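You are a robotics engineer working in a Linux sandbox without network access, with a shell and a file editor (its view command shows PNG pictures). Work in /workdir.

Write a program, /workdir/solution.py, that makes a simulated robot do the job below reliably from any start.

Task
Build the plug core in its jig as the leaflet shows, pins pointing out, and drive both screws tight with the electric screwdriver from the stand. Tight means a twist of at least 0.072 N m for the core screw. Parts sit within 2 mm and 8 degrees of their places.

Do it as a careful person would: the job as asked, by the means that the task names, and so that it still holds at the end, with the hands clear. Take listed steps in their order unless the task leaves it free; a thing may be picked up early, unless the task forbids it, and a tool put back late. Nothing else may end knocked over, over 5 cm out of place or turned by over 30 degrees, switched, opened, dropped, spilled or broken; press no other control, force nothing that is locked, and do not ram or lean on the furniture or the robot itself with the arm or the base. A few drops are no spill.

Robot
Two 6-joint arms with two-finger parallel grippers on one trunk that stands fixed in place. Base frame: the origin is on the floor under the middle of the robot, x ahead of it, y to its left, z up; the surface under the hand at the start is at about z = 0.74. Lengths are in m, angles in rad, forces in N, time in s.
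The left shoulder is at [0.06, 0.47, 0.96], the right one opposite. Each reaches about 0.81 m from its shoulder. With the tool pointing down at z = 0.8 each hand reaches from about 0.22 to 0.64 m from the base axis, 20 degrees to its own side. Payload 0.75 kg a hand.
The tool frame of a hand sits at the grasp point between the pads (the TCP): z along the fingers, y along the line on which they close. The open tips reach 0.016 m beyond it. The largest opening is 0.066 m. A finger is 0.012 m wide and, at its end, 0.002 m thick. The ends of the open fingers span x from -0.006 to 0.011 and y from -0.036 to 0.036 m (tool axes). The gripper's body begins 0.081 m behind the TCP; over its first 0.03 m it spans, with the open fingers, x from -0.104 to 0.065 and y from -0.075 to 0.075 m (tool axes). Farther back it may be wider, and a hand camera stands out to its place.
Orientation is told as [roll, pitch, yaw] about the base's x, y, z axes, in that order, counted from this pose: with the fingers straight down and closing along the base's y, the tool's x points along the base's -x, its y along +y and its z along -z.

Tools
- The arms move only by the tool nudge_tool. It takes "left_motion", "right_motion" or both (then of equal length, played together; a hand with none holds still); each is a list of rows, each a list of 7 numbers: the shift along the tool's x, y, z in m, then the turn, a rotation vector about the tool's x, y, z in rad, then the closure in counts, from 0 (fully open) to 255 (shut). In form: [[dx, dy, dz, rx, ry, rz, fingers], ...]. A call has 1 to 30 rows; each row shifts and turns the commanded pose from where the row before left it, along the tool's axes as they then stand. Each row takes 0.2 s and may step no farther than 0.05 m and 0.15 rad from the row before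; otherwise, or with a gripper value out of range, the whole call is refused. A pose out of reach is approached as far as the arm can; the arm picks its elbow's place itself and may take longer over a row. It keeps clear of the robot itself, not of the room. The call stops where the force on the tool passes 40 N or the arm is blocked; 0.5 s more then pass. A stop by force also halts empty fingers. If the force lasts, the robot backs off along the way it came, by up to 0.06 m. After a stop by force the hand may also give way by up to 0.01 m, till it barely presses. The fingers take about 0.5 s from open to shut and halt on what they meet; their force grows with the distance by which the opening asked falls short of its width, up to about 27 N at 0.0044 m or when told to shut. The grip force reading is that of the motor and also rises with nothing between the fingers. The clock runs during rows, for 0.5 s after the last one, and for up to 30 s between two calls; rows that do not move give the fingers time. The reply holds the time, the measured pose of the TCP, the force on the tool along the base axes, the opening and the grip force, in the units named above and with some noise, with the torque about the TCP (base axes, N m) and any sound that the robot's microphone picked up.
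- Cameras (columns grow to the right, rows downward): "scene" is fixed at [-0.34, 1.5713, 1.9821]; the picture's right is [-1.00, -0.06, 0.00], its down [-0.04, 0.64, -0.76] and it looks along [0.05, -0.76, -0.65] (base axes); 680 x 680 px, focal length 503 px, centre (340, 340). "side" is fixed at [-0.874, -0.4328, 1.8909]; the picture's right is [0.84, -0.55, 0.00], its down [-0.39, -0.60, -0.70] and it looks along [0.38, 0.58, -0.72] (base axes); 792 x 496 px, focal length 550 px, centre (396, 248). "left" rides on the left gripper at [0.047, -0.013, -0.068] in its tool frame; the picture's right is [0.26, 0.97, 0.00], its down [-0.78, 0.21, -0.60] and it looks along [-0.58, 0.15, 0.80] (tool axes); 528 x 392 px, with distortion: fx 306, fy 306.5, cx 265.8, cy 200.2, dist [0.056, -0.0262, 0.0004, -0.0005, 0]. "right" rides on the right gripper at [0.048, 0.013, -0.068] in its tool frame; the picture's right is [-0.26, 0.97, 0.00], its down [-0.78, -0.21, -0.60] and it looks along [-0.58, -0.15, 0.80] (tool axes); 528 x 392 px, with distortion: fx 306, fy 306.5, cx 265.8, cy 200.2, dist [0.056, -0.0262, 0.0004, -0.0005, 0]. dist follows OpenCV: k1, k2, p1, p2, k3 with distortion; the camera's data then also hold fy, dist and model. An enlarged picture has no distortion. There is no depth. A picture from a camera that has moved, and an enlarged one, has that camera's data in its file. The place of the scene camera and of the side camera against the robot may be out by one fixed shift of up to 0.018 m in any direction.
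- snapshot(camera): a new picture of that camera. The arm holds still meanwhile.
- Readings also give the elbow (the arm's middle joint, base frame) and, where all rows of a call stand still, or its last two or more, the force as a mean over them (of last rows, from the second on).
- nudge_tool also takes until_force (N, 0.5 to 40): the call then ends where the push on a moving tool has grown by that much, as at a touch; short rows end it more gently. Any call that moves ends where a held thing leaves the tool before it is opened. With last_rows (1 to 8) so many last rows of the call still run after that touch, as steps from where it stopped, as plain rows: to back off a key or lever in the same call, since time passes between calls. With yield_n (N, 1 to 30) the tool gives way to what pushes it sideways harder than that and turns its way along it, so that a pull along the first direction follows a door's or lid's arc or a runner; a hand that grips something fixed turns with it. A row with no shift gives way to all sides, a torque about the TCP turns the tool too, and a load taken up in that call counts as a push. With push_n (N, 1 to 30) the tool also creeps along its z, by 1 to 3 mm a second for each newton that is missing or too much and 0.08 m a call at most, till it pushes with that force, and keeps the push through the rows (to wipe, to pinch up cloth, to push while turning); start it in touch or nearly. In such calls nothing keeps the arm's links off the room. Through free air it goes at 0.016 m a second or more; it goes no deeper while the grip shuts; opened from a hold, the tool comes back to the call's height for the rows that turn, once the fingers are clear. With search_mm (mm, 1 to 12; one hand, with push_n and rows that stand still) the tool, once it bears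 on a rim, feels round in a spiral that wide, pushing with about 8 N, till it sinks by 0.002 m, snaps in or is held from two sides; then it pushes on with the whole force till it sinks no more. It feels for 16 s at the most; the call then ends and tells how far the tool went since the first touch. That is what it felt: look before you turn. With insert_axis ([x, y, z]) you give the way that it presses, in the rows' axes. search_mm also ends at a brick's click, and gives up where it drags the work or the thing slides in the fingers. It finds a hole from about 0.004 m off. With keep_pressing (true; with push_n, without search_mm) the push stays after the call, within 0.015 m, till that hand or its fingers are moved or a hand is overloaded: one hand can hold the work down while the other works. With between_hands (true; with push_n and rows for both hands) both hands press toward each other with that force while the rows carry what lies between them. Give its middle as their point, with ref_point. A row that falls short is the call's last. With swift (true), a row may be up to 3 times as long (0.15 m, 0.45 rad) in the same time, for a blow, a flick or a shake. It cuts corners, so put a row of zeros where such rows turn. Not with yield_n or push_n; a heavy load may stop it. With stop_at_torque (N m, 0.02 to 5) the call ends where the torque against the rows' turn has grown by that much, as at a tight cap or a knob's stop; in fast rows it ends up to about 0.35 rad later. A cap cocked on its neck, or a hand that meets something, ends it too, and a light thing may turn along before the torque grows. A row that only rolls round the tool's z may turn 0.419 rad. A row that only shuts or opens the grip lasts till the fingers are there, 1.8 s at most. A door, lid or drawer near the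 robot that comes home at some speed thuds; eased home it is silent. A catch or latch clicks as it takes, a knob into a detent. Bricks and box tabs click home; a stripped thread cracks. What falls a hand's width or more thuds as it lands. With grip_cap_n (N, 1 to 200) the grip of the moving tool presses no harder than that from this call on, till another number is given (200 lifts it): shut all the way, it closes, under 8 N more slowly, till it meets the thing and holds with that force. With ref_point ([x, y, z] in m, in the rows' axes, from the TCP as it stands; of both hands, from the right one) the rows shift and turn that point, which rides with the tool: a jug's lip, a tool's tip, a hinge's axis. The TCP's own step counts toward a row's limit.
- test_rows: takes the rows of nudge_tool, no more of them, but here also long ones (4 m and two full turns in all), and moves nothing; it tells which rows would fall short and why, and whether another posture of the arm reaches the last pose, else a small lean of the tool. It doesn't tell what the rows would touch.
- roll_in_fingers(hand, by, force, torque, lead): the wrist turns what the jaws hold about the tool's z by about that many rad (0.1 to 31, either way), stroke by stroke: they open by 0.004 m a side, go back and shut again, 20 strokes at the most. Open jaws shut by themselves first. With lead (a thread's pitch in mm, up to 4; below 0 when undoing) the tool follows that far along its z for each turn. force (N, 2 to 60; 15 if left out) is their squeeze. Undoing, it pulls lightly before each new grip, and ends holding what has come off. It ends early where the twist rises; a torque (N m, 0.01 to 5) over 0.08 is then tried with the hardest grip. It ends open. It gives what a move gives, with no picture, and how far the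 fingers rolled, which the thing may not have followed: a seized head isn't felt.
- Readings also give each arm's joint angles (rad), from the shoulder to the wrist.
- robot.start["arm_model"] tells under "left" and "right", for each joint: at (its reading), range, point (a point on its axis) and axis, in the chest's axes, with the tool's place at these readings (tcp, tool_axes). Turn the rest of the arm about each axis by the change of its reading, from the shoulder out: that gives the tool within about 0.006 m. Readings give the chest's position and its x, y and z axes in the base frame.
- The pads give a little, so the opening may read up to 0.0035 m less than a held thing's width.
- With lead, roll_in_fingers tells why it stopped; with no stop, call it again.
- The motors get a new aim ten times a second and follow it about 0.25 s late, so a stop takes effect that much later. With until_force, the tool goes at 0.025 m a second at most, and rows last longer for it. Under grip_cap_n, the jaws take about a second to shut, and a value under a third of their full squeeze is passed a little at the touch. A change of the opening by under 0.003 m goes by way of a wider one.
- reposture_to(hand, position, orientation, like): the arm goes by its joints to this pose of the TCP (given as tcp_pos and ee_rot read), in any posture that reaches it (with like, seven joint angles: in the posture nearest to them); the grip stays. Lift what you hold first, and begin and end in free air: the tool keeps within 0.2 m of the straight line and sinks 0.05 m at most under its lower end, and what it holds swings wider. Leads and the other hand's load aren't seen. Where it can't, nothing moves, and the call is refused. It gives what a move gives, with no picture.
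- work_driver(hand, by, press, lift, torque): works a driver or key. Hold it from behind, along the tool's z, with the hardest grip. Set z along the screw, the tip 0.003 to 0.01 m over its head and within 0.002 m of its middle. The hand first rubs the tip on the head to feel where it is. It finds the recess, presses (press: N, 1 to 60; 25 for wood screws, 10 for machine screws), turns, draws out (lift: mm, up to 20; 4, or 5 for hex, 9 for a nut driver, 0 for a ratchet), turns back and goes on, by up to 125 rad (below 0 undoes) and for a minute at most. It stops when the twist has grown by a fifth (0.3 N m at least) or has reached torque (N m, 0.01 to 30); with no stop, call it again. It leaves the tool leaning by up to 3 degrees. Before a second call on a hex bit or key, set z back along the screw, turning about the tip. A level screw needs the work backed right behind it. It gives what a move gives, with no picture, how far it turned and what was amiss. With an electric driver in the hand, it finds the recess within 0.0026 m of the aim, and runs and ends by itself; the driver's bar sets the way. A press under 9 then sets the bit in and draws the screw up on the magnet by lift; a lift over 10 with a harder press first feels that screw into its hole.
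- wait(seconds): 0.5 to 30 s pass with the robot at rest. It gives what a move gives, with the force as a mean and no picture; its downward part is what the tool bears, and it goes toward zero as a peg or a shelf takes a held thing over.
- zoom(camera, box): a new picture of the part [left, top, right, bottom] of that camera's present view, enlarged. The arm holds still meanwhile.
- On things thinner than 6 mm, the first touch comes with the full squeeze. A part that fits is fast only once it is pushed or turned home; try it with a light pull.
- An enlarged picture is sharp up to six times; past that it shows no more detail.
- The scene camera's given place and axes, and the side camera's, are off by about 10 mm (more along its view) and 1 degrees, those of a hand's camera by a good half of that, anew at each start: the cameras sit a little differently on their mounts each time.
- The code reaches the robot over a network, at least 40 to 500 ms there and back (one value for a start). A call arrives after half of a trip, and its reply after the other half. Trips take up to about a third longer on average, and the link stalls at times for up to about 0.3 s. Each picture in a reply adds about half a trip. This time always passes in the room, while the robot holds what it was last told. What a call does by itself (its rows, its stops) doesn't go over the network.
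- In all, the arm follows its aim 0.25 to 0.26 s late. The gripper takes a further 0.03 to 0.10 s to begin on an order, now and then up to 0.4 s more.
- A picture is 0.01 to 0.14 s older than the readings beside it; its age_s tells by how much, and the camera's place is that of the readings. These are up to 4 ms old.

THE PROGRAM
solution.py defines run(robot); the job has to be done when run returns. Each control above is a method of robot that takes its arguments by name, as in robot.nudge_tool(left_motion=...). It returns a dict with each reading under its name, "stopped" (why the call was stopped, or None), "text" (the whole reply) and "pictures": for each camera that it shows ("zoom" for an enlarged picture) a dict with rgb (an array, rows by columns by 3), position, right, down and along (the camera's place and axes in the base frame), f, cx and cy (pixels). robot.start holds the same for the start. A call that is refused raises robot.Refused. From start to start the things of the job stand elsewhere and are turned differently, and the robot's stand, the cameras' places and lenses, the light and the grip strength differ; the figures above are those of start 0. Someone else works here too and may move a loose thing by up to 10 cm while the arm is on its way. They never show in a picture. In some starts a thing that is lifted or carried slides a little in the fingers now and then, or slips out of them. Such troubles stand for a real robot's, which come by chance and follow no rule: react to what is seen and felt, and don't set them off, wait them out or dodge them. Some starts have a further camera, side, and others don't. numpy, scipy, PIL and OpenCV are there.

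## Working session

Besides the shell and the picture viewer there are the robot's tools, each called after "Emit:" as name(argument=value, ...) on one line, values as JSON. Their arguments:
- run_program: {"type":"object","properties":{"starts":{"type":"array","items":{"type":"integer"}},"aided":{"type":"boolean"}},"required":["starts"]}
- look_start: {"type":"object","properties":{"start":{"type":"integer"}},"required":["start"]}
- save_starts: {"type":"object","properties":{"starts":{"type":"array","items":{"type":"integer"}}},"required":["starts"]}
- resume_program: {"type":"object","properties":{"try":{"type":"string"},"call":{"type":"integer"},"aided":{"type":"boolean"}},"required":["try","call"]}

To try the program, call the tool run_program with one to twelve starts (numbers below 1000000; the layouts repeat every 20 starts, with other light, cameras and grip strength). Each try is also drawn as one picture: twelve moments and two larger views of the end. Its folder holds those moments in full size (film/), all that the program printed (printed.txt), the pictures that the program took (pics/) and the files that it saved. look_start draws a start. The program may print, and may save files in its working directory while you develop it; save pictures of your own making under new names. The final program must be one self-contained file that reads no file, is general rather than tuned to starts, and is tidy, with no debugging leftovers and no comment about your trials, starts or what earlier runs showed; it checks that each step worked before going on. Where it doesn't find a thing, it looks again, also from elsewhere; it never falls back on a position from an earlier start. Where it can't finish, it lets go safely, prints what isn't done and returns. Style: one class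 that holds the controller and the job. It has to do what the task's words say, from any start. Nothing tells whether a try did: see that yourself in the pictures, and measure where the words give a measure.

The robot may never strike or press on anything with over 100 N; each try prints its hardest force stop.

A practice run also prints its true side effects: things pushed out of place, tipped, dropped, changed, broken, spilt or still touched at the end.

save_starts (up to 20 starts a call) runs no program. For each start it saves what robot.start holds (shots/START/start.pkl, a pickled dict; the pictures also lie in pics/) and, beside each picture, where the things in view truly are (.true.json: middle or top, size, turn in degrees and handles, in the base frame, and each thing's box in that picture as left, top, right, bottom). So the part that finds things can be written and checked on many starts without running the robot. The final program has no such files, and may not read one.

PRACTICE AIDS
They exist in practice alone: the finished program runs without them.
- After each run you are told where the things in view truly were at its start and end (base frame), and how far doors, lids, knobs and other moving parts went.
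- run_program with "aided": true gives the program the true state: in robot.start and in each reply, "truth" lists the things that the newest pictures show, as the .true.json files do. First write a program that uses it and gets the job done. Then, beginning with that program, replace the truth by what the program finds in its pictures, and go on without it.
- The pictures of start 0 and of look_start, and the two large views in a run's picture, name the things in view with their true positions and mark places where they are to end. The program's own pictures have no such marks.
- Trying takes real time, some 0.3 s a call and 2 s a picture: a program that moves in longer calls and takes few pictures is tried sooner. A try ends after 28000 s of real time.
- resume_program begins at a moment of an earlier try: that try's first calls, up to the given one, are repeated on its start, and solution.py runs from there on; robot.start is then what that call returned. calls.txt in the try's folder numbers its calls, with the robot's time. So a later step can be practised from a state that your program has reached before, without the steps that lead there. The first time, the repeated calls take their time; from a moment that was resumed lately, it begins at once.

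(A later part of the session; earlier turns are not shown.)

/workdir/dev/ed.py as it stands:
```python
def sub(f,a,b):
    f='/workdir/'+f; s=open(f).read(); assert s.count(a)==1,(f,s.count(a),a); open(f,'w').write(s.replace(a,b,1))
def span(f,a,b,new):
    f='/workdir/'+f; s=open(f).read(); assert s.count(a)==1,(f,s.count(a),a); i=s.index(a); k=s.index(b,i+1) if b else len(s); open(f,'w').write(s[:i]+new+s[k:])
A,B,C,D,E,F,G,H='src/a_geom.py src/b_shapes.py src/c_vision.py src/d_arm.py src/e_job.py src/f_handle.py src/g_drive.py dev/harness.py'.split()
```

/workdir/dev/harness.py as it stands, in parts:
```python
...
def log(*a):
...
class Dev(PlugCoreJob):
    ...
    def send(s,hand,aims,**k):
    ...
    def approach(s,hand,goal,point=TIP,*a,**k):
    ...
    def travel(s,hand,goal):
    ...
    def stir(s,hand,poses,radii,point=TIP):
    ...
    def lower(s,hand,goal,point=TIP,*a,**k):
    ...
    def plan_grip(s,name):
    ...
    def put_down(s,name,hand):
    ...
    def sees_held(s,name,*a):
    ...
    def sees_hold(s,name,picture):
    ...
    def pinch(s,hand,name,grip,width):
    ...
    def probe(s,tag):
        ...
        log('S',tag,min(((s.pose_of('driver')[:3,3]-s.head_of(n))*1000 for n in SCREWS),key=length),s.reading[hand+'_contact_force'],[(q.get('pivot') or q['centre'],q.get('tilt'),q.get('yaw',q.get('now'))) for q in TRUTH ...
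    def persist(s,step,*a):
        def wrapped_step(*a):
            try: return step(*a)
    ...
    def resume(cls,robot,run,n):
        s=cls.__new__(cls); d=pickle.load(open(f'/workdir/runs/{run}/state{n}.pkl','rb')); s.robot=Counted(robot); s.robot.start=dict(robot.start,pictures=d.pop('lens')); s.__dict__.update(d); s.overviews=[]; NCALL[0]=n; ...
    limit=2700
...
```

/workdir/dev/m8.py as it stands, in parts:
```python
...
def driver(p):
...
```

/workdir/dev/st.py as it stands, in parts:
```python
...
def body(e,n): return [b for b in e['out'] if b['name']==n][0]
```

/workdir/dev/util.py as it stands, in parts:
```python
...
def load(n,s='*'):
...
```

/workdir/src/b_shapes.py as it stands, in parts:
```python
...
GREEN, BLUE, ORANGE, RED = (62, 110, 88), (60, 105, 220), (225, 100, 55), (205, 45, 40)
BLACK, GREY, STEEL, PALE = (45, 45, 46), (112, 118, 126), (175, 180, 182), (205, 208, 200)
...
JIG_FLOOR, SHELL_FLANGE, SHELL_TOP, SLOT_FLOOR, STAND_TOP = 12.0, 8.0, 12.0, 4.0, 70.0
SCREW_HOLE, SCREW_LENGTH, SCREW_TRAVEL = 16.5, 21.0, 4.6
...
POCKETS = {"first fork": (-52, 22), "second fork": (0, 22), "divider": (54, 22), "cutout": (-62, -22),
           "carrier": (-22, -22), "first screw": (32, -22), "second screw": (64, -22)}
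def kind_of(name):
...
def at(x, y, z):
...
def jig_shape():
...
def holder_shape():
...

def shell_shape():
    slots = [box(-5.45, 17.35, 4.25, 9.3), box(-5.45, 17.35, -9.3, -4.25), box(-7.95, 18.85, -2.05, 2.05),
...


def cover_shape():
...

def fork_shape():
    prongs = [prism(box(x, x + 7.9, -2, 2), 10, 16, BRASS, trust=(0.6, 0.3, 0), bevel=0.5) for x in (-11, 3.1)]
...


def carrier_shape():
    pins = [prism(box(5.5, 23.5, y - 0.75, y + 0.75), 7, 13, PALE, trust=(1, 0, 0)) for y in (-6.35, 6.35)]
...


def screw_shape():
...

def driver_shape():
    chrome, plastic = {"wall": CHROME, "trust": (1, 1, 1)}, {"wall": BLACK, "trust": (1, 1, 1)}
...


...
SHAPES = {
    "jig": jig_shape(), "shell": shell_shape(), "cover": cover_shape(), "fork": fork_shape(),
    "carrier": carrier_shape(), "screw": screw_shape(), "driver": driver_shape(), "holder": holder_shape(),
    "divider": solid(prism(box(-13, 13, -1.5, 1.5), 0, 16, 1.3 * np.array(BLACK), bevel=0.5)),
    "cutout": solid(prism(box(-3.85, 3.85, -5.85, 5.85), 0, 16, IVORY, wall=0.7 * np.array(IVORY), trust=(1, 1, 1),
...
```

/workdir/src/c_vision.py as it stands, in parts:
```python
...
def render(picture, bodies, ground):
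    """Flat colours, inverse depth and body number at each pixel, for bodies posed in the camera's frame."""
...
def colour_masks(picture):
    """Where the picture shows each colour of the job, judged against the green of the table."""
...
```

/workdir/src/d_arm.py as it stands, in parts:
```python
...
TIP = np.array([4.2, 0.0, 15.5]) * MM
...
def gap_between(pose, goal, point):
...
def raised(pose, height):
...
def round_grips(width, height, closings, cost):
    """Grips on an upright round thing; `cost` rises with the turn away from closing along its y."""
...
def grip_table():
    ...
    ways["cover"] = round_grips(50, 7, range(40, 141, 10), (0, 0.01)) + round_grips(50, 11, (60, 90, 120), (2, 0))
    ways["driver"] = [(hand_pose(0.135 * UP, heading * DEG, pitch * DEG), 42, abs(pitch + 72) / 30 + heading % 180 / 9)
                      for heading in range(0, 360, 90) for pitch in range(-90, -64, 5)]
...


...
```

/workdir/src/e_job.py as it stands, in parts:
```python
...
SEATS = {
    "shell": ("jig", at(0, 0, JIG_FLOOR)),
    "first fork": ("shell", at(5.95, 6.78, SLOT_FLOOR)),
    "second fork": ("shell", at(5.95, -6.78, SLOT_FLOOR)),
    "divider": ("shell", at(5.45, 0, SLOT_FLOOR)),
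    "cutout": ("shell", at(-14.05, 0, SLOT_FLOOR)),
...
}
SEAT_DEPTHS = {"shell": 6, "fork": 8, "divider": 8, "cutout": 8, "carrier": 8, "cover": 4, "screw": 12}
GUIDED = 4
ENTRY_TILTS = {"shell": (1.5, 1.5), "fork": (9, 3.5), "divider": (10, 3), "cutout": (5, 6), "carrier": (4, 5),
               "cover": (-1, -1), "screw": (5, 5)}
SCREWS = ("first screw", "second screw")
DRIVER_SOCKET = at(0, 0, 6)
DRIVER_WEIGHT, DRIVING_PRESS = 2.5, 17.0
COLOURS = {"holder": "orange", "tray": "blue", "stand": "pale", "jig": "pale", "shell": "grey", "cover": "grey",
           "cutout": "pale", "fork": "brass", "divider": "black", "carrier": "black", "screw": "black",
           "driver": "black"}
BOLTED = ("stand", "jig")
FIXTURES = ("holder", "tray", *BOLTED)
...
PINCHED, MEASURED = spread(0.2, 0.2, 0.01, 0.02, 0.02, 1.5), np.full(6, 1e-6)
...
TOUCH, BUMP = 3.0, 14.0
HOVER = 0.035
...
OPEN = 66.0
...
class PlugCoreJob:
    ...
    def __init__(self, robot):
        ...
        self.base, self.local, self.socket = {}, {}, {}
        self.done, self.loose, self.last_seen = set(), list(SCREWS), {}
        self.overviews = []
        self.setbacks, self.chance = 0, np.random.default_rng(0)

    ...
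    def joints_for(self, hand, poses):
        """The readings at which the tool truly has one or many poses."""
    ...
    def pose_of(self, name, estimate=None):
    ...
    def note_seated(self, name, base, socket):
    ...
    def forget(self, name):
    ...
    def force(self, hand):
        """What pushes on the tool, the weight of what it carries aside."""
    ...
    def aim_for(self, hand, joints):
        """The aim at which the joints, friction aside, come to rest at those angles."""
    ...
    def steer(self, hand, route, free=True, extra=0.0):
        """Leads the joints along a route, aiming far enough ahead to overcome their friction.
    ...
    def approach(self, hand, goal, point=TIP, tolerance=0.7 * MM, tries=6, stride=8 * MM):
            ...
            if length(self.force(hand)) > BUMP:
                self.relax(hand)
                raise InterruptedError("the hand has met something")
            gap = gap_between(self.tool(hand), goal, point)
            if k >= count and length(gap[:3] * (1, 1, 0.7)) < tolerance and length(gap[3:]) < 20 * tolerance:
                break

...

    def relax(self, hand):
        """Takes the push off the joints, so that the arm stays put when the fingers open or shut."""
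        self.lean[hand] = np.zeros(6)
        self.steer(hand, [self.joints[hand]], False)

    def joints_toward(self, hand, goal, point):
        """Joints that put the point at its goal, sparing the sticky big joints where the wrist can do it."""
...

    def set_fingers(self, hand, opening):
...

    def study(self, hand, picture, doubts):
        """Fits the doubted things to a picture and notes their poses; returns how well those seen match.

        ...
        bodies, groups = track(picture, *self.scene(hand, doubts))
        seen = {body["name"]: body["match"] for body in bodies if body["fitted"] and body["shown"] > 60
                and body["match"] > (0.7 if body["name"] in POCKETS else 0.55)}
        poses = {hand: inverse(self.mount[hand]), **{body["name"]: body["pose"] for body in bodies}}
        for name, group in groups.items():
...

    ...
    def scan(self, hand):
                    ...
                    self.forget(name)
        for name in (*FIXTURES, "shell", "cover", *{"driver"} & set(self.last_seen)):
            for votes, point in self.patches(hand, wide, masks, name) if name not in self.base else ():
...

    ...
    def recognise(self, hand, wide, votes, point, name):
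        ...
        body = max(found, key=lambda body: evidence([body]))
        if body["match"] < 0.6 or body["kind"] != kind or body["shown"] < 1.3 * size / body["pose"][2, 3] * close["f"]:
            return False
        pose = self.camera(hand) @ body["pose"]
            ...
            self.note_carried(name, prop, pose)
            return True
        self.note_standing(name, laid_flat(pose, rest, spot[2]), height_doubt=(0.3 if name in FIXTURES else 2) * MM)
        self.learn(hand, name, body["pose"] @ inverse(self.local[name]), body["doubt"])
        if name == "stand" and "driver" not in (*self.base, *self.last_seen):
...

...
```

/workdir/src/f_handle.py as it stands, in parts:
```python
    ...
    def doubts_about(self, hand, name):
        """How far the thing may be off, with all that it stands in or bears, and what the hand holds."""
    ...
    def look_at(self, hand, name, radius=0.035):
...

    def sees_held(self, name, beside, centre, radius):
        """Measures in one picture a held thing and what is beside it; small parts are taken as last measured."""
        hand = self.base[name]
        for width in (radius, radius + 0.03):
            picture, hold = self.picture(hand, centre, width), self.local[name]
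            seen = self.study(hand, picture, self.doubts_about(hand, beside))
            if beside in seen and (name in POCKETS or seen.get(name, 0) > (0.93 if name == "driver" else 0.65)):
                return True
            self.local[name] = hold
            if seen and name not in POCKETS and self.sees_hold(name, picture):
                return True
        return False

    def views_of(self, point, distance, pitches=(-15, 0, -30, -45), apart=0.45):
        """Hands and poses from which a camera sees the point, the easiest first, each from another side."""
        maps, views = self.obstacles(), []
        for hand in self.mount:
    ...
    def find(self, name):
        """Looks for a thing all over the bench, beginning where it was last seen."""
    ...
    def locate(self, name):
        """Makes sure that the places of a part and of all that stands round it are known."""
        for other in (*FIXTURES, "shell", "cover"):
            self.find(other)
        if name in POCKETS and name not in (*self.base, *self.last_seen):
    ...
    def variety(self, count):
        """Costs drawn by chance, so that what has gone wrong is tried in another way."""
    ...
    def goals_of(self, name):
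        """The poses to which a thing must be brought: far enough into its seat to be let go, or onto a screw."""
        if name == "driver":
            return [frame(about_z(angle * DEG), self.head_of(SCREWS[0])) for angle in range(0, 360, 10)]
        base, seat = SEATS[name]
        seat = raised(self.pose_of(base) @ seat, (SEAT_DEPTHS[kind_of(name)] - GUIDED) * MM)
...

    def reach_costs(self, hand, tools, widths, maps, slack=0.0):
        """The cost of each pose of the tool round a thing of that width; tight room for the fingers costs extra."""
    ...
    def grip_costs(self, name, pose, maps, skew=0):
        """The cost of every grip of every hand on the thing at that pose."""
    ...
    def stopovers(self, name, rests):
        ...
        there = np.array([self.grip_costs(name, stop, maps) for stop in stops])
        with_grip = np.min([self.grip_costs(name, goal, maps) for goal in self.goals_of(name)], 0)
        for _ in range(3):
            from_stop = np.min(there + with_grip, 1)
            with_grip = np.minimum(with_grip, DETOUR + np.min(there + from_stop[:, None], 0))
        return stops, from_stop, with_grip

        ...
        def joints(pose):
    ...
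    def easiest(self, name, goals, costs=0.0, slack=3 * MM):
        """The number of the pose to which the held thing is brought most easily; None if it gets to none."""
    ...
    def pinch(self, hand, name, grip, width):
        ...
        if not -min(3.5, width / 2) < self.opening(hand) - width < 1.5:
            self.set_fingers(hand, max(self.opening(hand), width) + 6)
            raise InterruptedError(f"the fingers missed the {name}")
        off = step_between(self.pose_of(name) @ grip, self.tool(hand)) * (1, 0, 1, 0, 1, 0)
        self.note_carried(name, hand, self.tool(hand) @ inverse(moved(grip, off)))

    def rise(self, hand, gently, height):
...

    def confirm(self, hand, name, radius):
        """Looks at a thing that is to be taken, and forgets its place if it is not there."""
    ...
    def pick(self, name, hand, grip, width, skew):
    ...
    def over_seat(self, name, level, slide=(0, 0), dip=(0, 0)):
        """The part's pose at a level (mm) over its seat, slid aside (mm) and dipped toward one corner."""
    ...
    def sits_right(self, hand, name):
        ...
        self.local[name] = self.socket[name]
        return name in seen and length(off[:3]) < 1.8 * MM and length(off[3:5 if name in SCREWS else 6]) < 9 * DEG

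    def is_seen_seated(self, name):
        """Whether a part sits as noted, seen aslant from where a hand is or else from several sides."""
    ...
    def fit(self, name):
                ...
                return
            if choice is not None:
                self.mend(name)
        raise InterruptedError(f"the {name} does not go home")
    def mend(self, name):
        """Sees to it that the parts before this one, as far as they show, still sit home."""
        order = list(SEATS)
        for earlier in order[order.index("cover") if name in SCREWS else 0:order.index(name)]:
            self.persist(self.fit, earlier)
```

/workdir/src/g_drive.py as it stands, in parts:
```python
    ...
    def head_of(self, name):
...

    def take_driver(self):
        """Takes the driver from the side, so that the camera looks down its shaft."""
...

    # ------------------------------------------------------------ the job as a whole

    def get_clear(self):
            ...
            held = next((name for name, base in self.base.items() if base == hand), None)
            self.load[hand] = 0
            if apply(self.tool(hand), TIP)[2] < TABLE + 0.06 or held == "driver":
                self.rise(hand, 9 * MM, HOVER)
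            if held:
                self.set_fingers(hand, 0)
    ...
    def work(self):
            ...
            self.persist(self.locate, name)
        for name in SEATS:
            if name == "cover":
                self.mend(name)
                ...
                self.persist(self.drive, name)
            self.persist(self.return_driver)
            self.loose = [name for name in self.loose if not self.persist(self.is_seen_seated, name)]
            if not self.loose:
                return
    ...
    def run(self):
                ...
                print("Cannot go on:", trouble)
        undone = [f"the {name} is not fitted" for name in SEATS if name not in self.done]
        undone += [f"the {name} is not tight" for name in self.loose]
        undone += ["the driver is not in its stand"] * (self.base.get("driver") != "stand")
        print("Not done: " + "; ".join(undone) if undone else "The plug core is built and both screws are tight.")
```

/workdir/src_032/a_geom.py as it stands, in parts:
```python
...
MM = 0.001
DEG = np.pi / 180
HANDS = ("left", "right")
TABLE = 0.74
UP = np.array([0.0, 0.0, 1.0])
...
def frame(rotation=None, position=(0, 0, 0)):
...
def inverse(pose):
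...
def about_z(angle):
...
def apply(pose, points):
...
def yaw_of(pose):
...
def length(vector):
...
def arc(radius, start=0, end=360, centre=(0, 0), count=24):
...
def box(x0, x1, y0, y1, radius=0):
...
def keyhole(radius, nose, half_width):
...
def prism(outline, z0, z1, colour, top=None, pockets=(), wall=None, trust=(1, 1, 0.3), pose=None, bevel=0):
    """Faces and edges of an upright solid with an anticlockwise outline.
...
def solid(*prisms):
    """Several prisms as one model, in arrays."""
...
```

```bash
cd /workdir && cp -r src src_036 && cd dev && python - <<'E'
from ed import *
# --- shapes: the closed core
span(B,'def shell_shape():','def fork_shape():','''def shell_prisms():
    slots = [box(-5.45, 17.35, 4.25, 9.3), box(-5.45, 17.35, -9.3, -4.25), box(-7.95, 18.85, -2.05, 2.05),
             box(-18.4, -9.7, -6.35, 6.35), box(20.65, 32.4, -8.9, 8.9),
             arc(2.75, centre=(0, SCREW_HOLE), count=16), arc(2.75, centre=(0, -SCREW_HOLE), count=16)]
    return [prism(keyhole(25, 35, 12), 0, SHELL_FLANGE, 0.75 * np.array(GREY)),
            prism(keyhole(22, 35, 12), SHELL_FLANGE, SHELL_TOP, GREY, wall=0.5 * np.array(GREY),
                  pockets=[(slot, SLOT_FLOOR, 0.3) for slot in slots], trust=(1, 1, 0))]


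def cover_prisms(pose=None):
    holes = [(arc(2.95, centre=(0, y), count=16), 14.5, 0.3) for y in (SCREW_HOLE, -SCREW_HOLE)]
    return [prism(arc(25, 30, 330, count=36), 0, 14, GREY, trust=(0, 1, 0.3), pose=pose),
            prism(keyhole(25, 32.9, 11.1), 14, 16, GREY, pockets=holes, pose=pose)]


''')
span(B,'def carrier_shape():','def driver_shape():','''def carrier_prisms(pose=None):
    pins = [prism(box(5.5, 23.5, y - 0.75, y + 0.75), 7, 13, PALE, trust=(1, 0, 0), pose=pose) for y in (-6.35, 6.35)]
    return [prism(box(-5.5, 5.5, -8.5, 8.5), 0, 16, 1.3 * np.array(BLACK), pose=pose, bevel=0.6), *pins]


def screw_prisms(pose=None):
    return [prism(arc(2.5, count=16), 0, 16, BLACK, wall=BLACK, pose=pose),
            prism(arc(4.3), 16, SCREW_LENGTH, BLACK, wall=BLACK, trust=(1, 1, 1), pose=pose)]


def core_shape():
    return solid(*shell_prisms(), *carrier_prisms(at(26.5, 0, SLOT_FLOOR)), *cover_prisms(at(0, 0, SHELL_FLANGE)),
                 *screw_prisms(at(0, SCREW_HOLE, 7.4)), *screw_prisms(at(0, -SCREW_HOLE, 7.4)))


''')
sub(B,'''    "jig": jig_shape(), "shell": shell_shape(), "cover": cover_shape(), "fork": fork_shape(),
    "carrier": carrier_shape(), "screw": screw_shape(), "driver": driver_shape(), "holder": holder_shape(),
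''','''    "jig": jig_shape(), "holder": holder_shape(), "fork": fork_shape(), "driver": driver_shape(), "core": core_shape(),
    "shell": solid(*shell_prisms()), "cover": solid(*cover_prisms()),
    "carrier": solid(*carrier_prisms()), "screw": solid(*screw_prisms()),
''')
sub(D,'''    ways["driver"] =''','''    ways["core"] = ways["shell"] + round_grips(50, 13, range(40, 141, 10), (3, 0.01))
    ways["driver"] =''')
# --- job tables
sub(E,'''SEAT_DEPTHS = {"shell": 6, "fork": 8, "divider": 8, "cutout": 8, "carrier": 8, "cover": 4, "screw": 12}
''','''STEPS = tuple(SEATS)
# Once it is screwed shut, a core that has left its jig is put back as a whole.
SEATS["core"] = SEATS["shell"]
SEAT_DEPTHS = {"shell": 6, "fork": 8, "divider": 8, "cutout": 8, "carrier": 8, "cover": 4, "screw": 12, "core": 6}
''')
sub(E,'''"cover": (-1, -1), "screw": (5, 5)}''','''"cover": (-1, -1), "screw": (5, 5), "core": (1.5, 1.5)}''')
sub(E,'''DRIVER_WEIGHT, DRIVING_PRESS = 2.5, 17.0''','''DRIVER_TURNS = np.array([0, 15, -15, 45, -45, 90, -90, 135, -135, 180])
DRIVER_WEIGHT, DRIVING_PRESS = 2.5, 16.0''')
sub(E,'''           "driver": "black"}''','''           "driver": "black", "core": "grey"}''')
sub(E,'''        self.done, self.loose, self.last_seen = set(), list(SCREWS), {}
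''','''        self.done, self.loose, self.last_seen = set(), list(SCREWS), {}
        self.large_parts = ("shell", "cover")
''')
sub(E,'''    def relax(self, hand):
        """Takes the push off the joints, so that the arm stays put when the fingers open or shut."""
        self.lean[hand] = np.zeros(6)
        self.steer(hand, [self.joints[hand]], False)
''','''    def relax(self, hand, press=0.0, rows=1):
        """Takes all push off the joints but a press (N) straight down, so that the arm stays put."""
        self.lean[hand], self.load[hand] = np.zeros(6), -press
        self.send(hand, [self.aim_for(hand, self.joints[hand])] * rows)
''')
sub(E,'''        seen = {body["name"]: body["match"] for body in bodies if body["fitted"] and body["shown"] > 60
                and body["match"] > (0.7 if body["name"] in POCKETS else 0.55)}
''','''        seen = {body["name"]: body["match"] for number, body in enumerate(bodies)
                if body["fitted"] and body["shown"] > 60 and body["match"] > self.match_needed(picture, bodies, number)}
''')
sub(E,'''    def study(self, hand, picture, doubts):''','''    def match_needed(self, picture, bodies, number):
        """How well a body's edges must match; an empty pocket has much the outline of its part, but not its colour."""
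        name = bodies[number]["name"]
        if self.base[name] != "holder":
            return 0.7 if name in POCKETS else 0.55
        masks, area = colour_masks(picture), render(picture, bodies, GREEN)[2] == number
        return 0.5 if np.sum((masks[COLOURS[kind_of(name)]] | masks["grey"]) & area) > 0.08 * area.sum() else 0.87

    def study(self, hand, picture, doubts):''')
sub(E,'''for name in (*FIXTURES, "shell", "cover", *{"driver"} & set(self.last_seen)):''','''for name in (*FIXTURES, *self.large_parts, *{"driver"} & set(self.last_seen)):''')
sub(E,'''        if body["match"] < 0.6 or body["kind"] != kind or body["shown"] < 1.3 * size / body["pose"][2, 3] * close["f"]:
''','''        hidden = body["shown"] < 1.3 * size / body["pose"][2, 3] * close["f"]
        if hidden or body["kind"] != kind or body["match"] < (0.8 if name in BOLTED else 0.6):
''')
# --- handling
sub(F,'''        for other in (*FIXTURES, "shell", "cover"):
            self.find(other)''','''        for other in (*FIXTURES, *self.large_parts):
            self.find(other)''')
span(F,'    def sees_held(self','    def views_of(','''    def sees_held(self, name, beside, centre, radius):
        """Measures in one picture a held thing and what is beside it; small parts are taken as last measured."""
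        hand = self.base[name]
        for width in (radius, radius + 0.03):
            picture, hold = self.picture(hand, centre, width), self.local[name]
            seen = self.study(hand, picture, self.doubts_about(hand, beside))
            if name not in POCKETS and seen.get(name, 0) < (0.93 if name == "driver" else 0.65):
                self.local[name] = hold
                if not self.sees_hold(name, picture):
                    continue
                seen = self.study(hand, picture, {**self.doubts_about(hand, beside), name: MEASURED})
            if seen and (name == "cover" or seen.get(beside, 0) > (0.68 if name == "driver" else 0)):
                return True
        return False

''')
sub(F,'''        """The poses to which a thing must be brought: far enough into its seat to be let go, or onto a screw."""
        if name == "driver":
            return [frame(about_z(angle * DEG), self.head_of(SCREWS[0])) for angle in range(0, 360, 10)]
''','''        """The poses to which a thing must be brought: far enough into its seat to be let go, or onto the core."""
        if name == "driver":
            return [frame(about_z(angle * DEG), self.over_seat("core", 33)[:3, 3]) for angle in range(0, 360, 10)]
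''')
sub(F,'''    def reach_costs(self''','''    def over_stand(self, level):
        """The driver's poses with its bit at a level (mm) over the stand's hole, turned each way."""
        return [self.pose_of("stand") @ frame(about_z(angle * DEG), (STAND_TOP + level) * MM * UP)
                for angle in DRIVER_TURNS]

    def reach_costs(self''')
sub(F,'''                          for goal in self.goals_of(name)], 0)
        for leeway''','''                          for goal in self.goals_of(name)], 0)
        if name == "driver":
            placing = np.minimum(placing, 30) * self.driver_is_away() + np.min(
                [self.grip_costs(name, goal, maps) for goal in self.over_stand(0)] + abs(DRIVER_TURNS)[:, None] / 5, 0)
        for leeway''')
sub(F,'''    def confirm(self, hand''','''    def draw_out(self, hand, point=TIP):
        """Lifts the hand with a shake and no sideways load, for what it holds would else drag the work along."""
        self.relax(hand)
        tool = self.tool(hand)
        self.stir(hand, [raised(tool, height * MM) for height in range(11)], [0.8 * MM] * 10 + [0], point)
        self.steer(hand, [self.joints_for(hand, raised(tool, 30 * MM))], False)

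    def confirm(self, hand''')
sub(F,'''                return True
            self.rise(hand, 6 * MM, 25 * MM)
''','''                return True
            self.draw_out(hand)
''')
sub(F,'''            self.set_fingers(hand, max(self.opening(hand), width) + 6)
''','''            self.set_fingers(hand, max(self.opening(hand), width) + 6)
            if self.setbacks and name in SEATS:
                self.forget(name)
''')
sub(F,'''        return name in seen and length(off[:3]) < 1.8 * MM and length(off[3:5 if name in SCREWS else 6]) < 9 * DEG
''','''        askew = length(off[3:5 if name in SCREWS else 6]) > (9 if name in POCKETS else 5) * DEG
        return seen.get(name, 0) > 0.7 and length(off[:3]) < 1.8 * MM and not askew
''')
sub(F,'''            if choice is not None:
                self.mend(name)''','''            if choice is not None and name in STEPS:
                self.mend(name)''')
sub(F,'''        order = list(SEATS)
        for earlier in order[order.index("cover") if name in SCREWS else 0:order.index(name)]:''','''        for earlier in STEPS[STEPS.index("cover") if name in SCREWS else 0:STEPS.index(name)]:''')
span(G,'    def take_driver(self):','    # ------------------------------------------------------------ the job as a whole','''    def driver_is_away(self):
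        return self.base.get("driver") == "stand" and abs(yaw_of(self.socket["driver"])) < 20 * DEG

    def take_driver(self):
        """Takes the driver from the side, so that the camera looks down its shaft; returns the hand that has it."""
        if self.base.get("driver") in HANDS:
            return self.base["driver"]
        self.locate("driver")
        hand, grip, width, skew = self.plan_grip("driver")
        if self.socket["driver"] is None:
            self.pick("driver", hand, grip, width, skew)
            return hand
        self.set_fingers(hand, OPEN)
        self.travel(hand, self.pose_of("driver") @ grip @ at(0, 0, -50))
        for tolerance in (2 * MM, 1 * MM):
            seen = self.look_at(hand, "stand", 0.11)
            if "driver" not in seen:
                if self.setbacks % 4 == 3:
                    self.forget("driver" if seen else "stand")
                raise InterruptedError("the driver cannot be made out in its stand")
            self.approach(hand, self.pose_of("driver") @ grip, tolerance=tolerance, tries=4, stride=15 * MM)
        self.pinch(hand, "driver", grip, width)
        self.approach(hand, raised(self.tool(hand), 0.08), self.bit(), 3 * MM, 2)
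        return hand

    def bit(self):
        return self.local["driver"][:3, 3]

    def see_bit(self, target):
        """Measures how the driver sits in the fingers and where the target is under its bit."""
        if not self.sees_held("driver", target, apply(self.pose_of("driver"), 0.06 * UP), 0.05):
            raise InterruptedError(f"the driver cannot be made out over the {target}")

    def drive(self, name):
        """Sets the bit into the screw's head and presses, which starts the motor, till the screw is down."""
        def goal(level):
            return frame(attitudes[choice][:3, :3], self.head_of(name) + level * MM * UP) @ inverse(self.local["driver"])

        def offset():
            return (self.pose_of("driver")[:3, 3] - self.head_of(name)) / MM

        def check_bit():
            self.see_bit("cover")
            self.probe("check")
            if length(offset()[:2]) > 3:
                raise InterruptedError(f"the bit is not in the head of the {name}")

        if self.setbacks:
            self.return_driver()
            self.settle_core()
        hand, attitudes = self.take_driver(), self.goals_of("driver")
        choice = self.easiest("driver", attitudes, self.variety(len(attitudes)))
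        if choice is None:
            raise InterruptedError("the driver does not get to the screws the way it is held")
        self.travel(hand, goal(20))
        for level in (5, 2):
            self.see_bit("cover")
            self.approach(hand, goal(level), self.bit(), level * 0.35 * MM)
        self.load[hand] = -2.5
        self.stir(hand, [goal(-3)] * 8, [MM] * 7 + [0], self.bit())
        check_bit()
        self.note_seated(name, "cover", SEATS[name][1] @ at(0, 0, -SCREW_TRAVEL))
        start = offset()
        for share, rows in ((0.35, 1), (0.7, 2), *[(1, 7)] * 5):
            self.relax(hand, share * DRIVING_PRESS, rows)
            log("FELT", self.force(hand), offset())
            if offset()[2] < start[2] - 11 or length((offset() - start)[:2]) > 11:
                raise InterruptedError(f"the bit has slipped off the {name}")
        firm = self.force(hand)[2] > DRIVING_PRESS - 3
        for press in (5, 1):
            self.relax(hand, press)
        check_bit()
        self.draw_out(hand, self.bit())
        self.see_bit("cover")
        if not firm:
            raise InterruptedError(f"the bit has not been pressed firmly into the {name}")

    def stand_driver(self, hand):
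        """Lets the held driver down into its stand, turned as nearly as it was as the hand can."""
        def goal(level):
            return self.over_stand(level)[choice] @ inverse(self.local["driver"])

        choice = self.easiest("driver", self.over_stand(0), abs(DRIVER_TURNS) / 3)
        if choice is None:
            self.put_down("driver", hand)
            raise InterruptedError("the driver does not get to its stand the way it is held")
        self.travel(hand, goal(20))
        for level in (8, 4):
            self.see_bit("stand")
            self.approach(hand, goal(level), self.bit(), level * 0.25 * MM, 4)
        self.lower(hand, goal(-12), self.bit(), 4 * MM, 2.5 * TOUCH)
        if length(gap_between(self.tool(hand), goal(-14), self.bit())[:3]) > 7.5 * MM:
            raise InterruptedError("the bit missed the hole of the stand")
        self.approach(hand, goal(-60), self.bit(), 3 * MM, 1)
        self.approach(hand, goal(-64.5), tolerance=1 * MM, tries=3, stride=2.5 * MM)
        for opening in (self.opening(hand) + 3, OPEN):
            self.set_fingers(hand, opening)
        self.note_seated("driver", "stand", DRIVER_SOCKET @ frame(about_z(DRIVER_TURNS[choice] * DEG)))
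        self.approach(hand, self.tool(hand) @ at(0, 0, -55), tolerance=5 * MM, tries=1, stride=15 * MM)
        seen = self.look_at(hand, "stand", 0.11)
        if seen and "driver" not in seen:
            self.forget("driver")
            raise InterruptedError("the driver does not stand in its stand")

    def return_driver(self):
        for _ in range(4):
            if not self.driver_is_away():
                self.stand_driver(self.take_driver())

    def settle_core(self):
        """Sees to it that the closed core still lies in its jig."""
        if "cover" in self.base and not self.is_seen_seated("cover"):
            self.forget("shell")
            self.last_seen["core"], self.large_parts = self.last_seen["shell"], ("core",)
        if "core" in self.large_parts:
            self.persist(self.fit, "core")
            self.forget("core")
            self.large_parts = ("shell", "cover")
            for name in STEPS:
                self.note_seated(name, SEATS[name][0], self.socket[name])

''')
sub(G,'''            self.load[hand] = 0
            if apply(self.tool(hand), TIP)[2] < TABLE + 0.06 or held == "driver":
                self.rise(hand, 9 * MM, HOVER)
''','''            self.relax(hand)
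            if apply(self.tool(hand), TIP)[2] < TABLE + (0.22 if held == "driver" else 0.06):
                self.draw_out(hand, self.bit() if held == "driver" else TIP)
''')
sub(G,'''        for name in SEATS:
            if name == "cover":''','''        for name in STEPS:
            if name == "cover":''')
sub(G,'''            self.persist(self.return_driver)
''','''            self.persist(self.return_driver)
            self.persist(self.settle_core)
''')
sub(G,'''for name in SEATS if name not in self.done]''','''for name in STEPS if name not in self.done]''')
sub(G,'''        undone += ["the driver is not in its stand"] * (self.base.get("driver") != "stand")
''','''        undone += ["the core is out of its jig"] * ("core" in self.large_parts)
        undone += ["the driver is not back in its stand"] * (not self.driver_is_away())
''')
sub(H,'''s.done={k for k in SEATS if s.base.get(k)==SEATS[k][0]}; s.loose=list(SCREWS); return s''','''s.done={k for k in SEATS if s.base.get(k)==SEATS[k][0]}; s.loose=list(SCREWS); s.large_parts=d.get('large_parts',('shell','cover'))
        if 'core' not in s.slots: s.slots['core']=len(s.estimate)+np.arange(4); s.estimate=np.pad(s.estimate,(0,4)); s.covariance=np.pad(s.covariance,(0,4))
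        return s
    @classmethod
    def auto(cls,robot):
        import glob
        for f in sorted(glob.glob('/workdir/runs/0[3-9]*/calls.txt'),reverse=True):
            d=os.path.dirname(f)
            for l in open(f):
                w=l.split()
                if len(w)>2 and w[0].isdigit() and abs(float(w[1])-robot.start['time_s'])<.11 and os.path.exists(f'{d}/state{w[0]}.pkl'):
                    if np.allclose(pickle.load(open(f'{d}/state{w[0]}.pkl','rb'))['reading']['right_tcp_pos'],robot.start['right_tcp_pos'],atol=.002): return cls.resume(robot,os.path.basename(d),int(w[0]))''')
E
cd .. && cat > dev/x.py <<'E'
def run(robot):
    j=Dev.auto(robot)
    for name in SCREWS: j.persist(j.drive,name)
    j.persist(j.return_driver); j.persist(j.settle_core); print([j.persist(j.is_seen_seated,n) for n in SCREWS])
E
./mk x; grep -n "SEATS" src/*.py | grep -v "SEATS\[name\]"; grep -n "relax" src/*.py
```

```text
src/e_job.py:4:SEATS = {
src/e_job.py:15:STEPS = tuple(SEATS)
src/e_job.py:17:SEATS["core"] = SEATS["shell"]
src/e_job.py:31:NAMES = (*FIXTURES, *SEATS, "driver", "leaflet")
src/e_job.py:602:            for name in [name for name in SEATS if name in self.base]:
src/f_handle.py:258:            if self.setbacks and name in SEATS:
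src/e_job.py:230:                self.relax(hand)
src/e_job.py:250:    def relax(self, hand, press=0.0, rows=1):
src/f_handle.py:271:        self.relax(hand)
src/f_handle.py:300:        self.relax(hand)
src/f_handle.py:306:        self.relax(hand)
src/g_drive.py:70:            self.relax(hand, share * DRIVING_PRESS, rows)
src/g_drive.py:76:            self.relax(hand, press)
src/g_drive.py:133:            self.relax(hand)
```

Emit:
resume_program(try="036_start79", call=844, aided=true)

```text
start 79: the program ran to its end; ended at 1537 s after 269 calls; force stops 0; side effects: none; picture: runs/038_start79/film.png
truly, at the start (base frame, m): core shell middle [0.464, 0.206, 0.75], turned -167.0 degrees; core cover middle [0.417, 0.104, 0.752], turned -157.0 degrees; contact fork middle [0.387, -0.198, 0.752], turned -59.0 degrees; contact fork middle [0.413, -0.243, 0.752], turned -59.0 degrees; divider middle [0.441, -0.289, 0.752], turned -59.0 degrees; thermal cutout middle [0.56, 0.048, 0.748], turned -90.0 degrees; prong carrier middle [0.369, -0.254, 0.752], turned -59.0 degrees; core screw middle [0.408, -0.32, 0.755], turned -59.0 degrees; electric cross screwdriver middle [0.589, -0.28, 0.899], turned -90.0 degrees; way bar (green end pushed in: it drives in; red: o middle [0.584, -0.28, 0.848], slid to 0.005 (shut -0.005, open 0.005); electric cross screwdriver shaft middle [0.59, -0.28, 0.795], turned to 0.0 degrees (shut 0.0, open 360.0); shell tray middle [0.449, 0.174, 0.747], turned -109.0 degrees; core parts holder middle [0.394, -0.254, 0.745], turned -59.0 degrees
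truly, at the end (base frame, m): core shell middle [0.52, -0.065, 0.758], turned -90.0 degrees; core cover middle [0.52, -0.064, 0.768], turned -91.0 degrees; contact fork middle [0.527, -0.066, 0.764], turned 90.0 degrees; contact fork middle [0.513, -0.066, 0.764], turned 90.0 degrees; divider middle [0.52, -0.065, 0.764], turned -90.0 degrees; thermal cutout middle [0.52, -0.046, 0.764], turned 90.0 degrees; prong carrier middle [0.52, -0.095, 0.764], turned -91.0 degrees; core screw middle [0.537, -0.06, 0.769], turned -4.0 degrees; core screw middle [0.504, -0.06, 0.769], turned 82.0 degrees; way bar (green end pushed in: it drives in; red: o middle [0.585, -0.279, 0.848], slid to 0.005 (shut -0.005, open 0.005); core parts holder middle [0.394, -0.254, 0.745], turned -60.0 degrees; electric cross screwdriver middle [0.591, -0.278, 0.899], turned -90.0 degrees; shell tray middle [0.449, 0.174, 0.747], turned -109.0 degrees; rocker switch middle [0.425, 0.465, 0.765], turned -90.0 degrees; core leaflet middle [0.828, 0.002, 0.873], turned -81.0 degrees; surge module middle [0.425, 0.523, 0.754], turned -90.0 degrees
truly, parts that move: way bar (green end pushed in: it drives in; red: o slides from -5 (shut) to 5 (open) mm: 5 at the start, 5 to 5 on the way, 5 at the end; electric cross screwdriver shaft turns from 0 (shut) to 360 (open) degrees: 0 at the start, -9913.1 to 0 on the way, -9912.9 at the end
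Mishap: the bit has not been pressed firmly into the second screw
Mishap: the bit is not in the head of the second screw
[True, True]
```

```bash
cd /workdir; grep -E "PLAN|FELT|S check|MISHAP|STOPPED|STEP|stir|SITS" runs/038_start79/log.txt | cut -c1-230 | head -58
```

```text
[844] STEP drive first screw
[844] PLAN driver right lean 70 (np.int64(42), 0) at (587.2 -278.9 746.0 | 0.0 0.0 -90.0) stand 0.8s
[880]     stir  [-0.4 -1.6  3.9] -2.5
[882] S check [-0.09  0.47 -4.71] [-0.4, -1.6, 1.4] [([0.537, -0.06, 0.774], 0, -92.0), ([0.504, -0.06, 0.774], 0, 1.0), ([0.537, -0.06, 0.935], 0, -80.0), ([0.537, -0.06, 0.782], None, -0.0)]
[883] FELT [-0.1  0.2  3. ] [-0.87  0.42 -0.09]
[884] FELT [1.7 0.8 7.8] [-0.58  0.49 -0.41]
[885] FELT [ 1.63  1.04 10.18] [-0.59 -0.43 -2.93]
[886] FELT [ 1.36  1.15 10.69] [-0.94 -0.68 -4.83]
[887] FELT [ 1.71  0.46 12.02] [-1.09 -0.89 -5.1 ]
[888] FELT [ 1.43 -0.05 13.57] [-1.59 -2.24 -5.48]
[889] FELT [ 1.33 -0.08 13.41] [-1.73 -3.65 -5.99]
[893] S check [-0.24  0.78 -3.75] [3.2, 0.0, -0.1] [([0.537, -0.06, 0.769], 0, -6.0), ([0.504, -0.06, 0.774], 0, 0.0), ([0.541, -0.067, 0.93], 3, -83.0), ([0.537, -0.06, 0.777], None, -3618.5)]
[895]     stir  [ 0.8  0.2 -3.8] -0.0
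[897] STEP drive second screw
[909]     stir  [-3.1 -0.5  3.5] -2.5
[911] S check [-0.62  1.41 -4.14] [-3.1, -0.5, 1.0] [([0.537, -0.06, 0.769], 0, -5.0), ([0.504, -0.061, 0.774], 0, 1.0), ([0.504, -0.06, 0.935], 0, -80.0), ([0.504, -0.061, 0.782], None, -3618.5)]
[912] FELT [ 0.9 -0.6  2.8] [-1.08  1.34 -1.03]
[913] FELT [1.6 0.  7.5] [-1.09  1.11 -2.14]
[914] FELT [ 1.33  0.93 10.03] [-1.12  1.21 -3.56]
[915] FELT [ 1.47  0.67 10.13] [-1.09  0.83 -5.14]
[916] FELT [ 1.29  0.62 11.11] [-0.98  0.83 -5.91]
[917] FELT [ 0.82  0.03 12.79] [-0.71 -0.16 -6.89]
[918] FELT [ 1.02 -0.17 12.87] [-0.72 -0.07 -6.36]
[922] S check [-0.42  0.49 -4.  ] [1.2, 1.6, -2.1] [([0.536, -0.06, 0.77], 0, -4.0), ([0.503, -0.06, 0.769], 0, 92.0), ([0.507, -0.064, 0.93], 2, -82.0), ([0.503, -0.06, 0.777], None, -6942.7)]
[924]     stir  [ 1.4  0.5 -2.2] -0.0
[926] MISHAP the bit has not been pressed firmly into the second screw
[929]     stir  [ 0.6  0.  -2.1] -0.0
[958]  SITS cover True
[958] PLAN driver right lean 70 (np.int64(42), 0) at (587.3 -277.8 746.0 | -0.0 -0.0 -87.7) stand 0.8s
[996]     stir  [ 0.4 -1.3  3.5] -2.5
[998] S check [ 3.03 -0.02 -1.1 ] [0.4, -1.3, 1.0] [([0.537, -0.06, 0.769], 0, -5.0), ([0.504, -0.06, 0.769], 0, 91.0), ([0.506, -0.06, 0.933], 0, -81.0), ([0.507, -0.061, 0.78], None, -6943.3)]
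[998] MISHAP the bit is not in the head of the second screw
[1001]     stir  [ 1.3  0.4 -2.6] -0.0
[1030]  SITS cover True
[1030] PLAN driver right lean 70 (np.int64(42), 0) at (587.0 -277.3 745.9 | -0.0 -0.0 -90.4) stand 0.8s
[1064]     stir  [-0.9 -1.5  5. ] -2.5
[1066] S check [-0.18  1.37 -3.06] [-0.9, -1.5, 2.5] [([0.504, -0.06, 0.769], 0, 91.0), ([0.505, -0.059, 0.931], 0, -90.0), ([0.504, -0.06, 0.778], None, -6943.3)]
[1067] FELT [1.7 0.8 3.9] [-0.93  1.25 -4.89]
[1068] FELT [ 0.8 -0.2  9.1] [-0.99  1.26 -4.99]
[1069] FELT [ 0.97 -0.16 13.34] [-1.31  1.   -5.53]
[1070] FELT [ 0.84  0.04 13.36] [-1.28 -0.15 -6.82]
[1071] FELT [ 0.72 -0.23 13.55] [-1.18 -0.45 -7.15]
[1072] FELT [ 0.88 -0.14 13.22] [-0.74 -1.06 -8.11]
[1073] FELT [ 0.52 -0.21 13.79] [-0.38 -1.16 -7.8 ]
[1077] S check [-0.53  0.85 -4.76] [2.9, 1.1, -3.0] [([0.537, -0.061, 0.769], 0, -6.0), ([0.504, -0.06, 0.769], 0, 80.0), ([0.511, -0.067, 0.93], 4, -94.0), ([0.504, -0.06, 0.777], None, -9912.9)]
[1079]     stir  [ 1.8  0.8 -3.6] -0.0
[1081] STEP return_driver
[1108] STEP settle_core
[1111]  SITS cover True
[1111] STEP is_seen_seated first screw
[1112]  SITS first screw True
[1112] STEP is_seen_seated second screw
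[1113]  SITS second screw True
```

```bash
cd /workdir && ./lg 38_79 984 998 200; cd dev && python - <<'E'
from ed import *
span(E,'    def relax(self, hand, press','    def joints_toward','''    def press(self, hand, joints, force, rows=1):
        """Holds the joints at those angles while the hand presses straight down with a force."""
        self.lean[hand], self.load[hand] = np.zeros(6), -force
        self.send(hand, [self.aim_for(hand, joints)] * rows)

    def relax(self, hand):
        """Takes the push off the joints, so that the arm stays put when the fingers open or shut."""
        self.press(hand, self.joints[hand], 0.0)

''')
span(G,'    def drive(self, name):','    def stand_driver','''    def over_screw(self, name, attitude, level):
        """The tool's pose that has the bit at a level (mm) over the screw's head."""
        return frame(attitude[:3, :3], self.head_of(name) + level * MM * UP) @ inverse(self.local["driver"])

    def off_screw(self, name):
        return (self.pose_of("driver")[:3, 3] - self.head_of(name)) / MM

    def sees_bit_in(self, name):
        self.see_bit("cover")
        return length(self.off_screw(name)[:2]) < 2.6

    def set_bit(self, name, hand, attitude):
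        """Brings the bit down on the screw's head and stirs till it drops into the recess."""
        self.travel(hand, self.over_screw(name, attitude, 20))
        for _ in range(3):
            for level in (5, 2):
                self.see_bit("cover")
                self.approach(hand, self.over_screw(name, attitude, level), self.bit(), level * 0.35 * MM)
            self.load[hand] = -2.5
            self.stir(hand, [self.over_screw(name, attitude, -3)] * 8, [MM] * 7 + [0], self.bit())
            if self.sees_bit_in(name):
                return
            self.draw_out(hand, self.bit())
        raise InterruptedError(f"the bit does not find the head of the {name}")

    def run_down(self, name, hand, attitude):
        """Presses, which starts the motor, for twice the time that the screw needs to run down and come tight."""
        self.note_seated(name, "cover", SEATS[name][1] @ at(0, 0, -SCREW_TRAVEL))
        joints, force, firm = self.joints_for(hand, self.over_screw(name, attitude, -5)), DRIVING_PRESS - 3, 0
        self.press(hand, joints, force / 4)
        self.press(hand, joints, force, 8)
        for _ in range(7):
            was_firm = self.force(hand)[2] > DRIVING_PRESS - 3
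            force += np.clip(DRIVING_PRESS - self.force(hand)[2], -2, 3)
            self.press(hand, joints, force, 6)
            firm += was_firm and self.force(hand)[2] > DRIVING_PRESS - 2
            if firm == 4 or self.off_screw(name)[2] < -13 or force > 1.5 * DRIVING_PRESS:
                break
        for force in (5, 1):
            self.press(hand, self.joints[hand], force)
        if firm < 4 or not self.sees_bit_in(name):
            raise InterruptedError(f"the bit has not stayed firmly in the {name}")

    def drive(self, name):
        """Drives one screw; after a mishap it begins with a look at the core and a fresh grip on the driver."""
        if self.setbacks:
            self.return_driver()
            self.settle_core()
        hand, attitudes = self.take_driver(), self.goals_of("driver")
        choice = self.easiest("driver", attitudes, self.variety(len(attitudes)))
        if choice is None:
            raise InterruptedError("the driver does not get to the screws the way it is held")
        self.set_bit(name, hand, attitudes[choice])
        self.run_down(name, hand, attitudes[choice])
        self.draw_out(hand, self.bit())

''')
sub(H,'''    def persist(s,step,*a):''','''    def sees_bit_in(s,name):
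        r=super().sees_bit_in(name); s.probe('check'); return r
    def press(s,hand,joints,force,rows=1):
        super().press(hand,joints,force,rows)
        if force>0: log('FELT %.1f'%force,s.force(hand),min((s.off_screw(n) for n in SCREWS),key=length))
    def persist(s,step,*a):''')
E
cd .. && ./mk x
```

```text
[984]study r jig 0.76/640 (0.1 -0.5 -1.1|0.0 -0.1 0.2) cover 0.95/457 (-0.9 -1.1|-0.6) driver 0.99/748 (-1.2 0.1 0.8|-0.5 0.5 0.5) shell 0.92/149 (0.3 0.8|0.4) 1screw 1.00/95 (0.0 0.1 -1.3|-0.0 0.0 -0
[984]held True 
[988]approach 4 (-0.8 0.7 0.9|0.2 0.1 -0.1)
[989]study r jig 0.71/637 (-0.3 -0.3 0.5|0.1 -0.1 -0.0) cover 0.81/543 (-0.6 -0.6|1.5) driver 0.98/773 (0.1 0.0 -0.1|-0.2 -0.0 0.1) shell 0.84/220 (0.6 0.5|-2.9) carrier 1.00/5 (0.1 0.0|0.2) 1screw 1.
[989]held True 
[995]approach 6 (0.6 0.5 1.2|-0.0 -0.3 -0.3)
[996]stir  [ 0.4 -1.3  3.5] -2.5
[997]study r jig 0.70/655 (-0.1 0.4 -0.5|-0.0 -0.1 0.1) cover 0.89/565 (-1.0 -0.8|1.8) driver 0.99/758 (-0.0 0.0 -0.0|-0.1 -0.0 0.2) shell 0.81/240 (0.6 0.6|-3.1) carrier 1.00/20 (0.1 0.0|0.4) 1screw 
[997]held True 
[998]S check [ 3.03 -0.02 -1.1 ] [0.4, -1.3, 1.0] [([0.537, -0.06, 0.769], 0, -5.0), ([0.504, -0.06, 0.769], 0, 91.0), ([0.506, -0.06, 0.933], 0, -81.0), ([0.507, -0.061, 0.78], None, -6943.3)]
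[998]MISHAP the bit is not in the head of the 2screw
```

Emit:
resume_program(try="036_start79", call=844, aided=true)

```text
start 79: the program ran to its end; ended at 1355 s after 115 calls; force stops 0; side effects: none; picture: runs/039_start79/film.png
truly, at the start (base frame, m): core shell middle [0.464, 0.206, 0.75], turned -167.0 degrees; core cover middle [0.417, 0.104, 0.752], turned -157.0 degrees; contact fork middle [0.387, -0.198, 0.752], turned -59.0 degrees; contact fork middle [0.413, -0.243, 0.752], turned -59.0 degrees; divider middle [0.441, -0.289, 0.752], turned -59.0 degrees; thermal cutout middle [0.56, 0.048, 0.748], turned -90.0 degrees; prong carrier middle [0.369, -0.254, 0.752], turned -59.0 degrees; core screw middle [0.408, -0.32, 0.755], turned -59.0 degrees; electric cross screwdriver middle [0.589, -0.28, 0.899], turned -90.0 degrees; way bar (green end pushed in: it drives in; red: o middle [0.584, -0.28, 0.848], slid to 0.005 (shut -0.005, open 0.005); electric cross screwdriver shaft middle [0.59, -0.28, 0.795], turned to 0.0 degrees (shut 0.0, open 360.0); shell tray middle [0.449, 0.174, 0.747], turned -109.0 degrees; core parts holder middle [0.394, -0.254, 0.745], turned -59.0 degrees
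truly, at the end (base frame, m): core shell middle [0.52, -0.065, 0.758], turned -91.0 degrees; core cover middle [0.52, -0.064, 0.768], turned -92.0 degrees; prong carrier middle [0.519, -0.096, 0.764], turned -92.0 degrees; core screw middle [0.537, -0.06, 0.769], turned -8.0 degrees; core screw middle [0.504, -0.06, 0.769], turned 80.0 degrees; way bar (green end pushed in: it drives in; red: o middle [0.586, -0.279, 0.849], slid to 0.005 (shut -0.005, open 0.005); core parts holder middle [0.394, -0.254, 0.745], turned -60.0 degrees; electric cross screwdriver middle [0.591, -0.279, 0.899], turned -90.0 degrees; shell tray middle [0.449, 0.174, 0.747], turned -109.0 degrees; rocker switch middle [0.425, 0.465, 0.765], turned -90.0 degrees; core leaflet middle [0.828, 0.002, 0.873], turned -81.0 degrees; surge module middle [0.425, 0.523, 0.754], turned -90.0 degrees; cord inlet middle [0.425, 0.408, 0.755], turned -90.0 degrees; safety shutter middle [0.49, 0.523, 0.75], turned -90.0 degrees; safety shutter middle [0.49, 0.465, 0.75], turned -90.0 degrees; strip parts tray middle [0.495, 0.465, 0.747], turned -90.0 degrees
truly, parts that move: way bar (green end pushed in: it drives in; red: o slides from -5 (shut) to 5 (open) mm: 5 at the start, 5 to 5 on the way, 5 at the end; electric cross screwdriver shaft turns from 0 (shut) to 360 (open) degrees: 0 at the start, -10531.8 to 0 on the way, -10531.8 at the end
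[True, True]
```

```bash
cd /workdir; grep -E "PLAN|FELT|S check|MISHAP|STOPPED|STEP|stir|SITS" runs/039_start79/log.txt | cut -c1-230 | head -58
```

```text
[844] STEP drive first screw
[844] PLAN driver right lean 70 (np.int64(42), 0) at (587.2 -278.9 746.0 | 0.0 0.0 -90.0) stand 0.9s
[879]     stir  [ 0.1 -1.3  2.7] -2.5
[881] S check [-1.96  1.06 -0.3 ] [0.1, -1.3, 0.2] [([0.536, -0.06, 0.774], 0, -91.0), ([0.503, -0.06, 0.774], 0, 2.0), ([0.535, -0.059, 0.937], 0, -80.0), ([0.534, -0.06, 0.784], None, -0.1)]
[882] FELT 3.2 [-2.1 -1.4  3.1] [-2.57  1.34  1.25]
[883] FELT 13.0 [0.75 0.53 8.61] [-0.83  1.   -2.07]
[884] FELT 16.0 [ 0.54  0.3  10.84] [-0.56  0.81 -3.68]
[885] FELT 19.0 [ 1.6   0.52 12.43] [-0.73  0.05 -5.9 ]
[886] FELT 22.0 [ 1.18  0.16 16.43] [-0.67 -0.74 -6.15]
[887] FELT 21.6 [ 0.65 -0.06 16.33] [-1.32 -1.88 -7.22]
[888] FELT 21.2 [ 0.88 -0.6  16.29] [-1.77 -2.21 -8.2 ]
[889] FELT 21.0 [ 0.6  -0.55 15.5 ] [-1.35 -3.27 -8.86]
[890] FELT 21.5 [ 1.32 -0.07 15.32] [-1.15 -3.43 -8.98]
[891] FELT 5.0 [ 0.3 -0.2 -0.4] [-1.95 -3.59 -9.35]
[892] FELT 1.0 [ 1.7  0.4 -0.4] [-2.1  -3.56 -9.89]
[894] S check [-0.57  0.54 -4.37] [1.7, 0.4, -2.9] [([0.536, -0.06, 0.769], 0, -8.0), ([0.503, -0.06, 0.774], 0, 1.0), ([0.537, -0.063, 0.93], 1, -81.0), ([0.536, -0.06, 0.777], None, -5328.7)]
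[896]     stir  [ 2.   0.5 -2. ] -0.0
[897] STEP drive second screw
[911]     stir  [-2.6 -1.3  3. ] -2.5
[913] S check [-0.31  1.6  -5.15] [-2.6, -1.3, 0.5] [([0.537, -0.06, 0.769], 0, -8.0), ([0.504, -0.06, 0.774], 0, -5.0), ([0.504, -0.06, 0.934], 0, -80.0), ([0.504, -0.06, 0.781], None, -5328.7)]
[914] FELT 3.2 [-2.8 -1.5  3.3] [-0.98  1.58 -1.8 ]
[915] FELT 13.0 [-0.23 -0.14 10.18] [-0.94  1.91 -3.54]
[916] FELT 16.0 [-0.48 -0.26 12.8 ] [-0.78  1.89 -5.56]
[917] FELT 19.0 [-0.12 -0.07 15.68] [-0.48  1.81 -6.37]
[918] FELT 19.3 [-0.57 -0.3  16.38] [ 0.43  0.6  -7.31]
[919] FELT 18.9 [-0.53 -0.53 15.37] [ 0.45 -0.24 -8.54]
[920] FELT 19.6 [-0.04 -0.52 15.42] [ 0.52 -0.25 -9.35]
[921] FELT 20.1 [ 0.57 -0.14 15.53] [ 0.64  0.   -9.18]
[922] FELT 5.0 [-1.1 -1.5  3.1] [ 0.31 -0.12 -8.94]
[923] FELT 1.0 [-2.5 -0.5 -0.2] [ 0.28 -0.15 -8.74]
[925] S check [-0.43  1.44 -5.17] [-2.5, -0.5, -2.7] [([0.537, -0.06, 0.769], 0, -8.0), ([0.504, -0.06, 0.769], 0, 80.0), ([0.507, -0.063, 0.931], 2, -81.0), ([0.504, -0.06, 0.778], None, -10531.8)]
[927]     stir  [ 0.5  0.2 -2.4] -0.0
[928] STEP return_driver
[954] STEP settle_core
[957]  SITS cover True
[957] STEP is_seen_seated first screw
[958]  SITS first screw True
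[958] STEP is_seen_seated second screw
[959]  SITS second screw True
```

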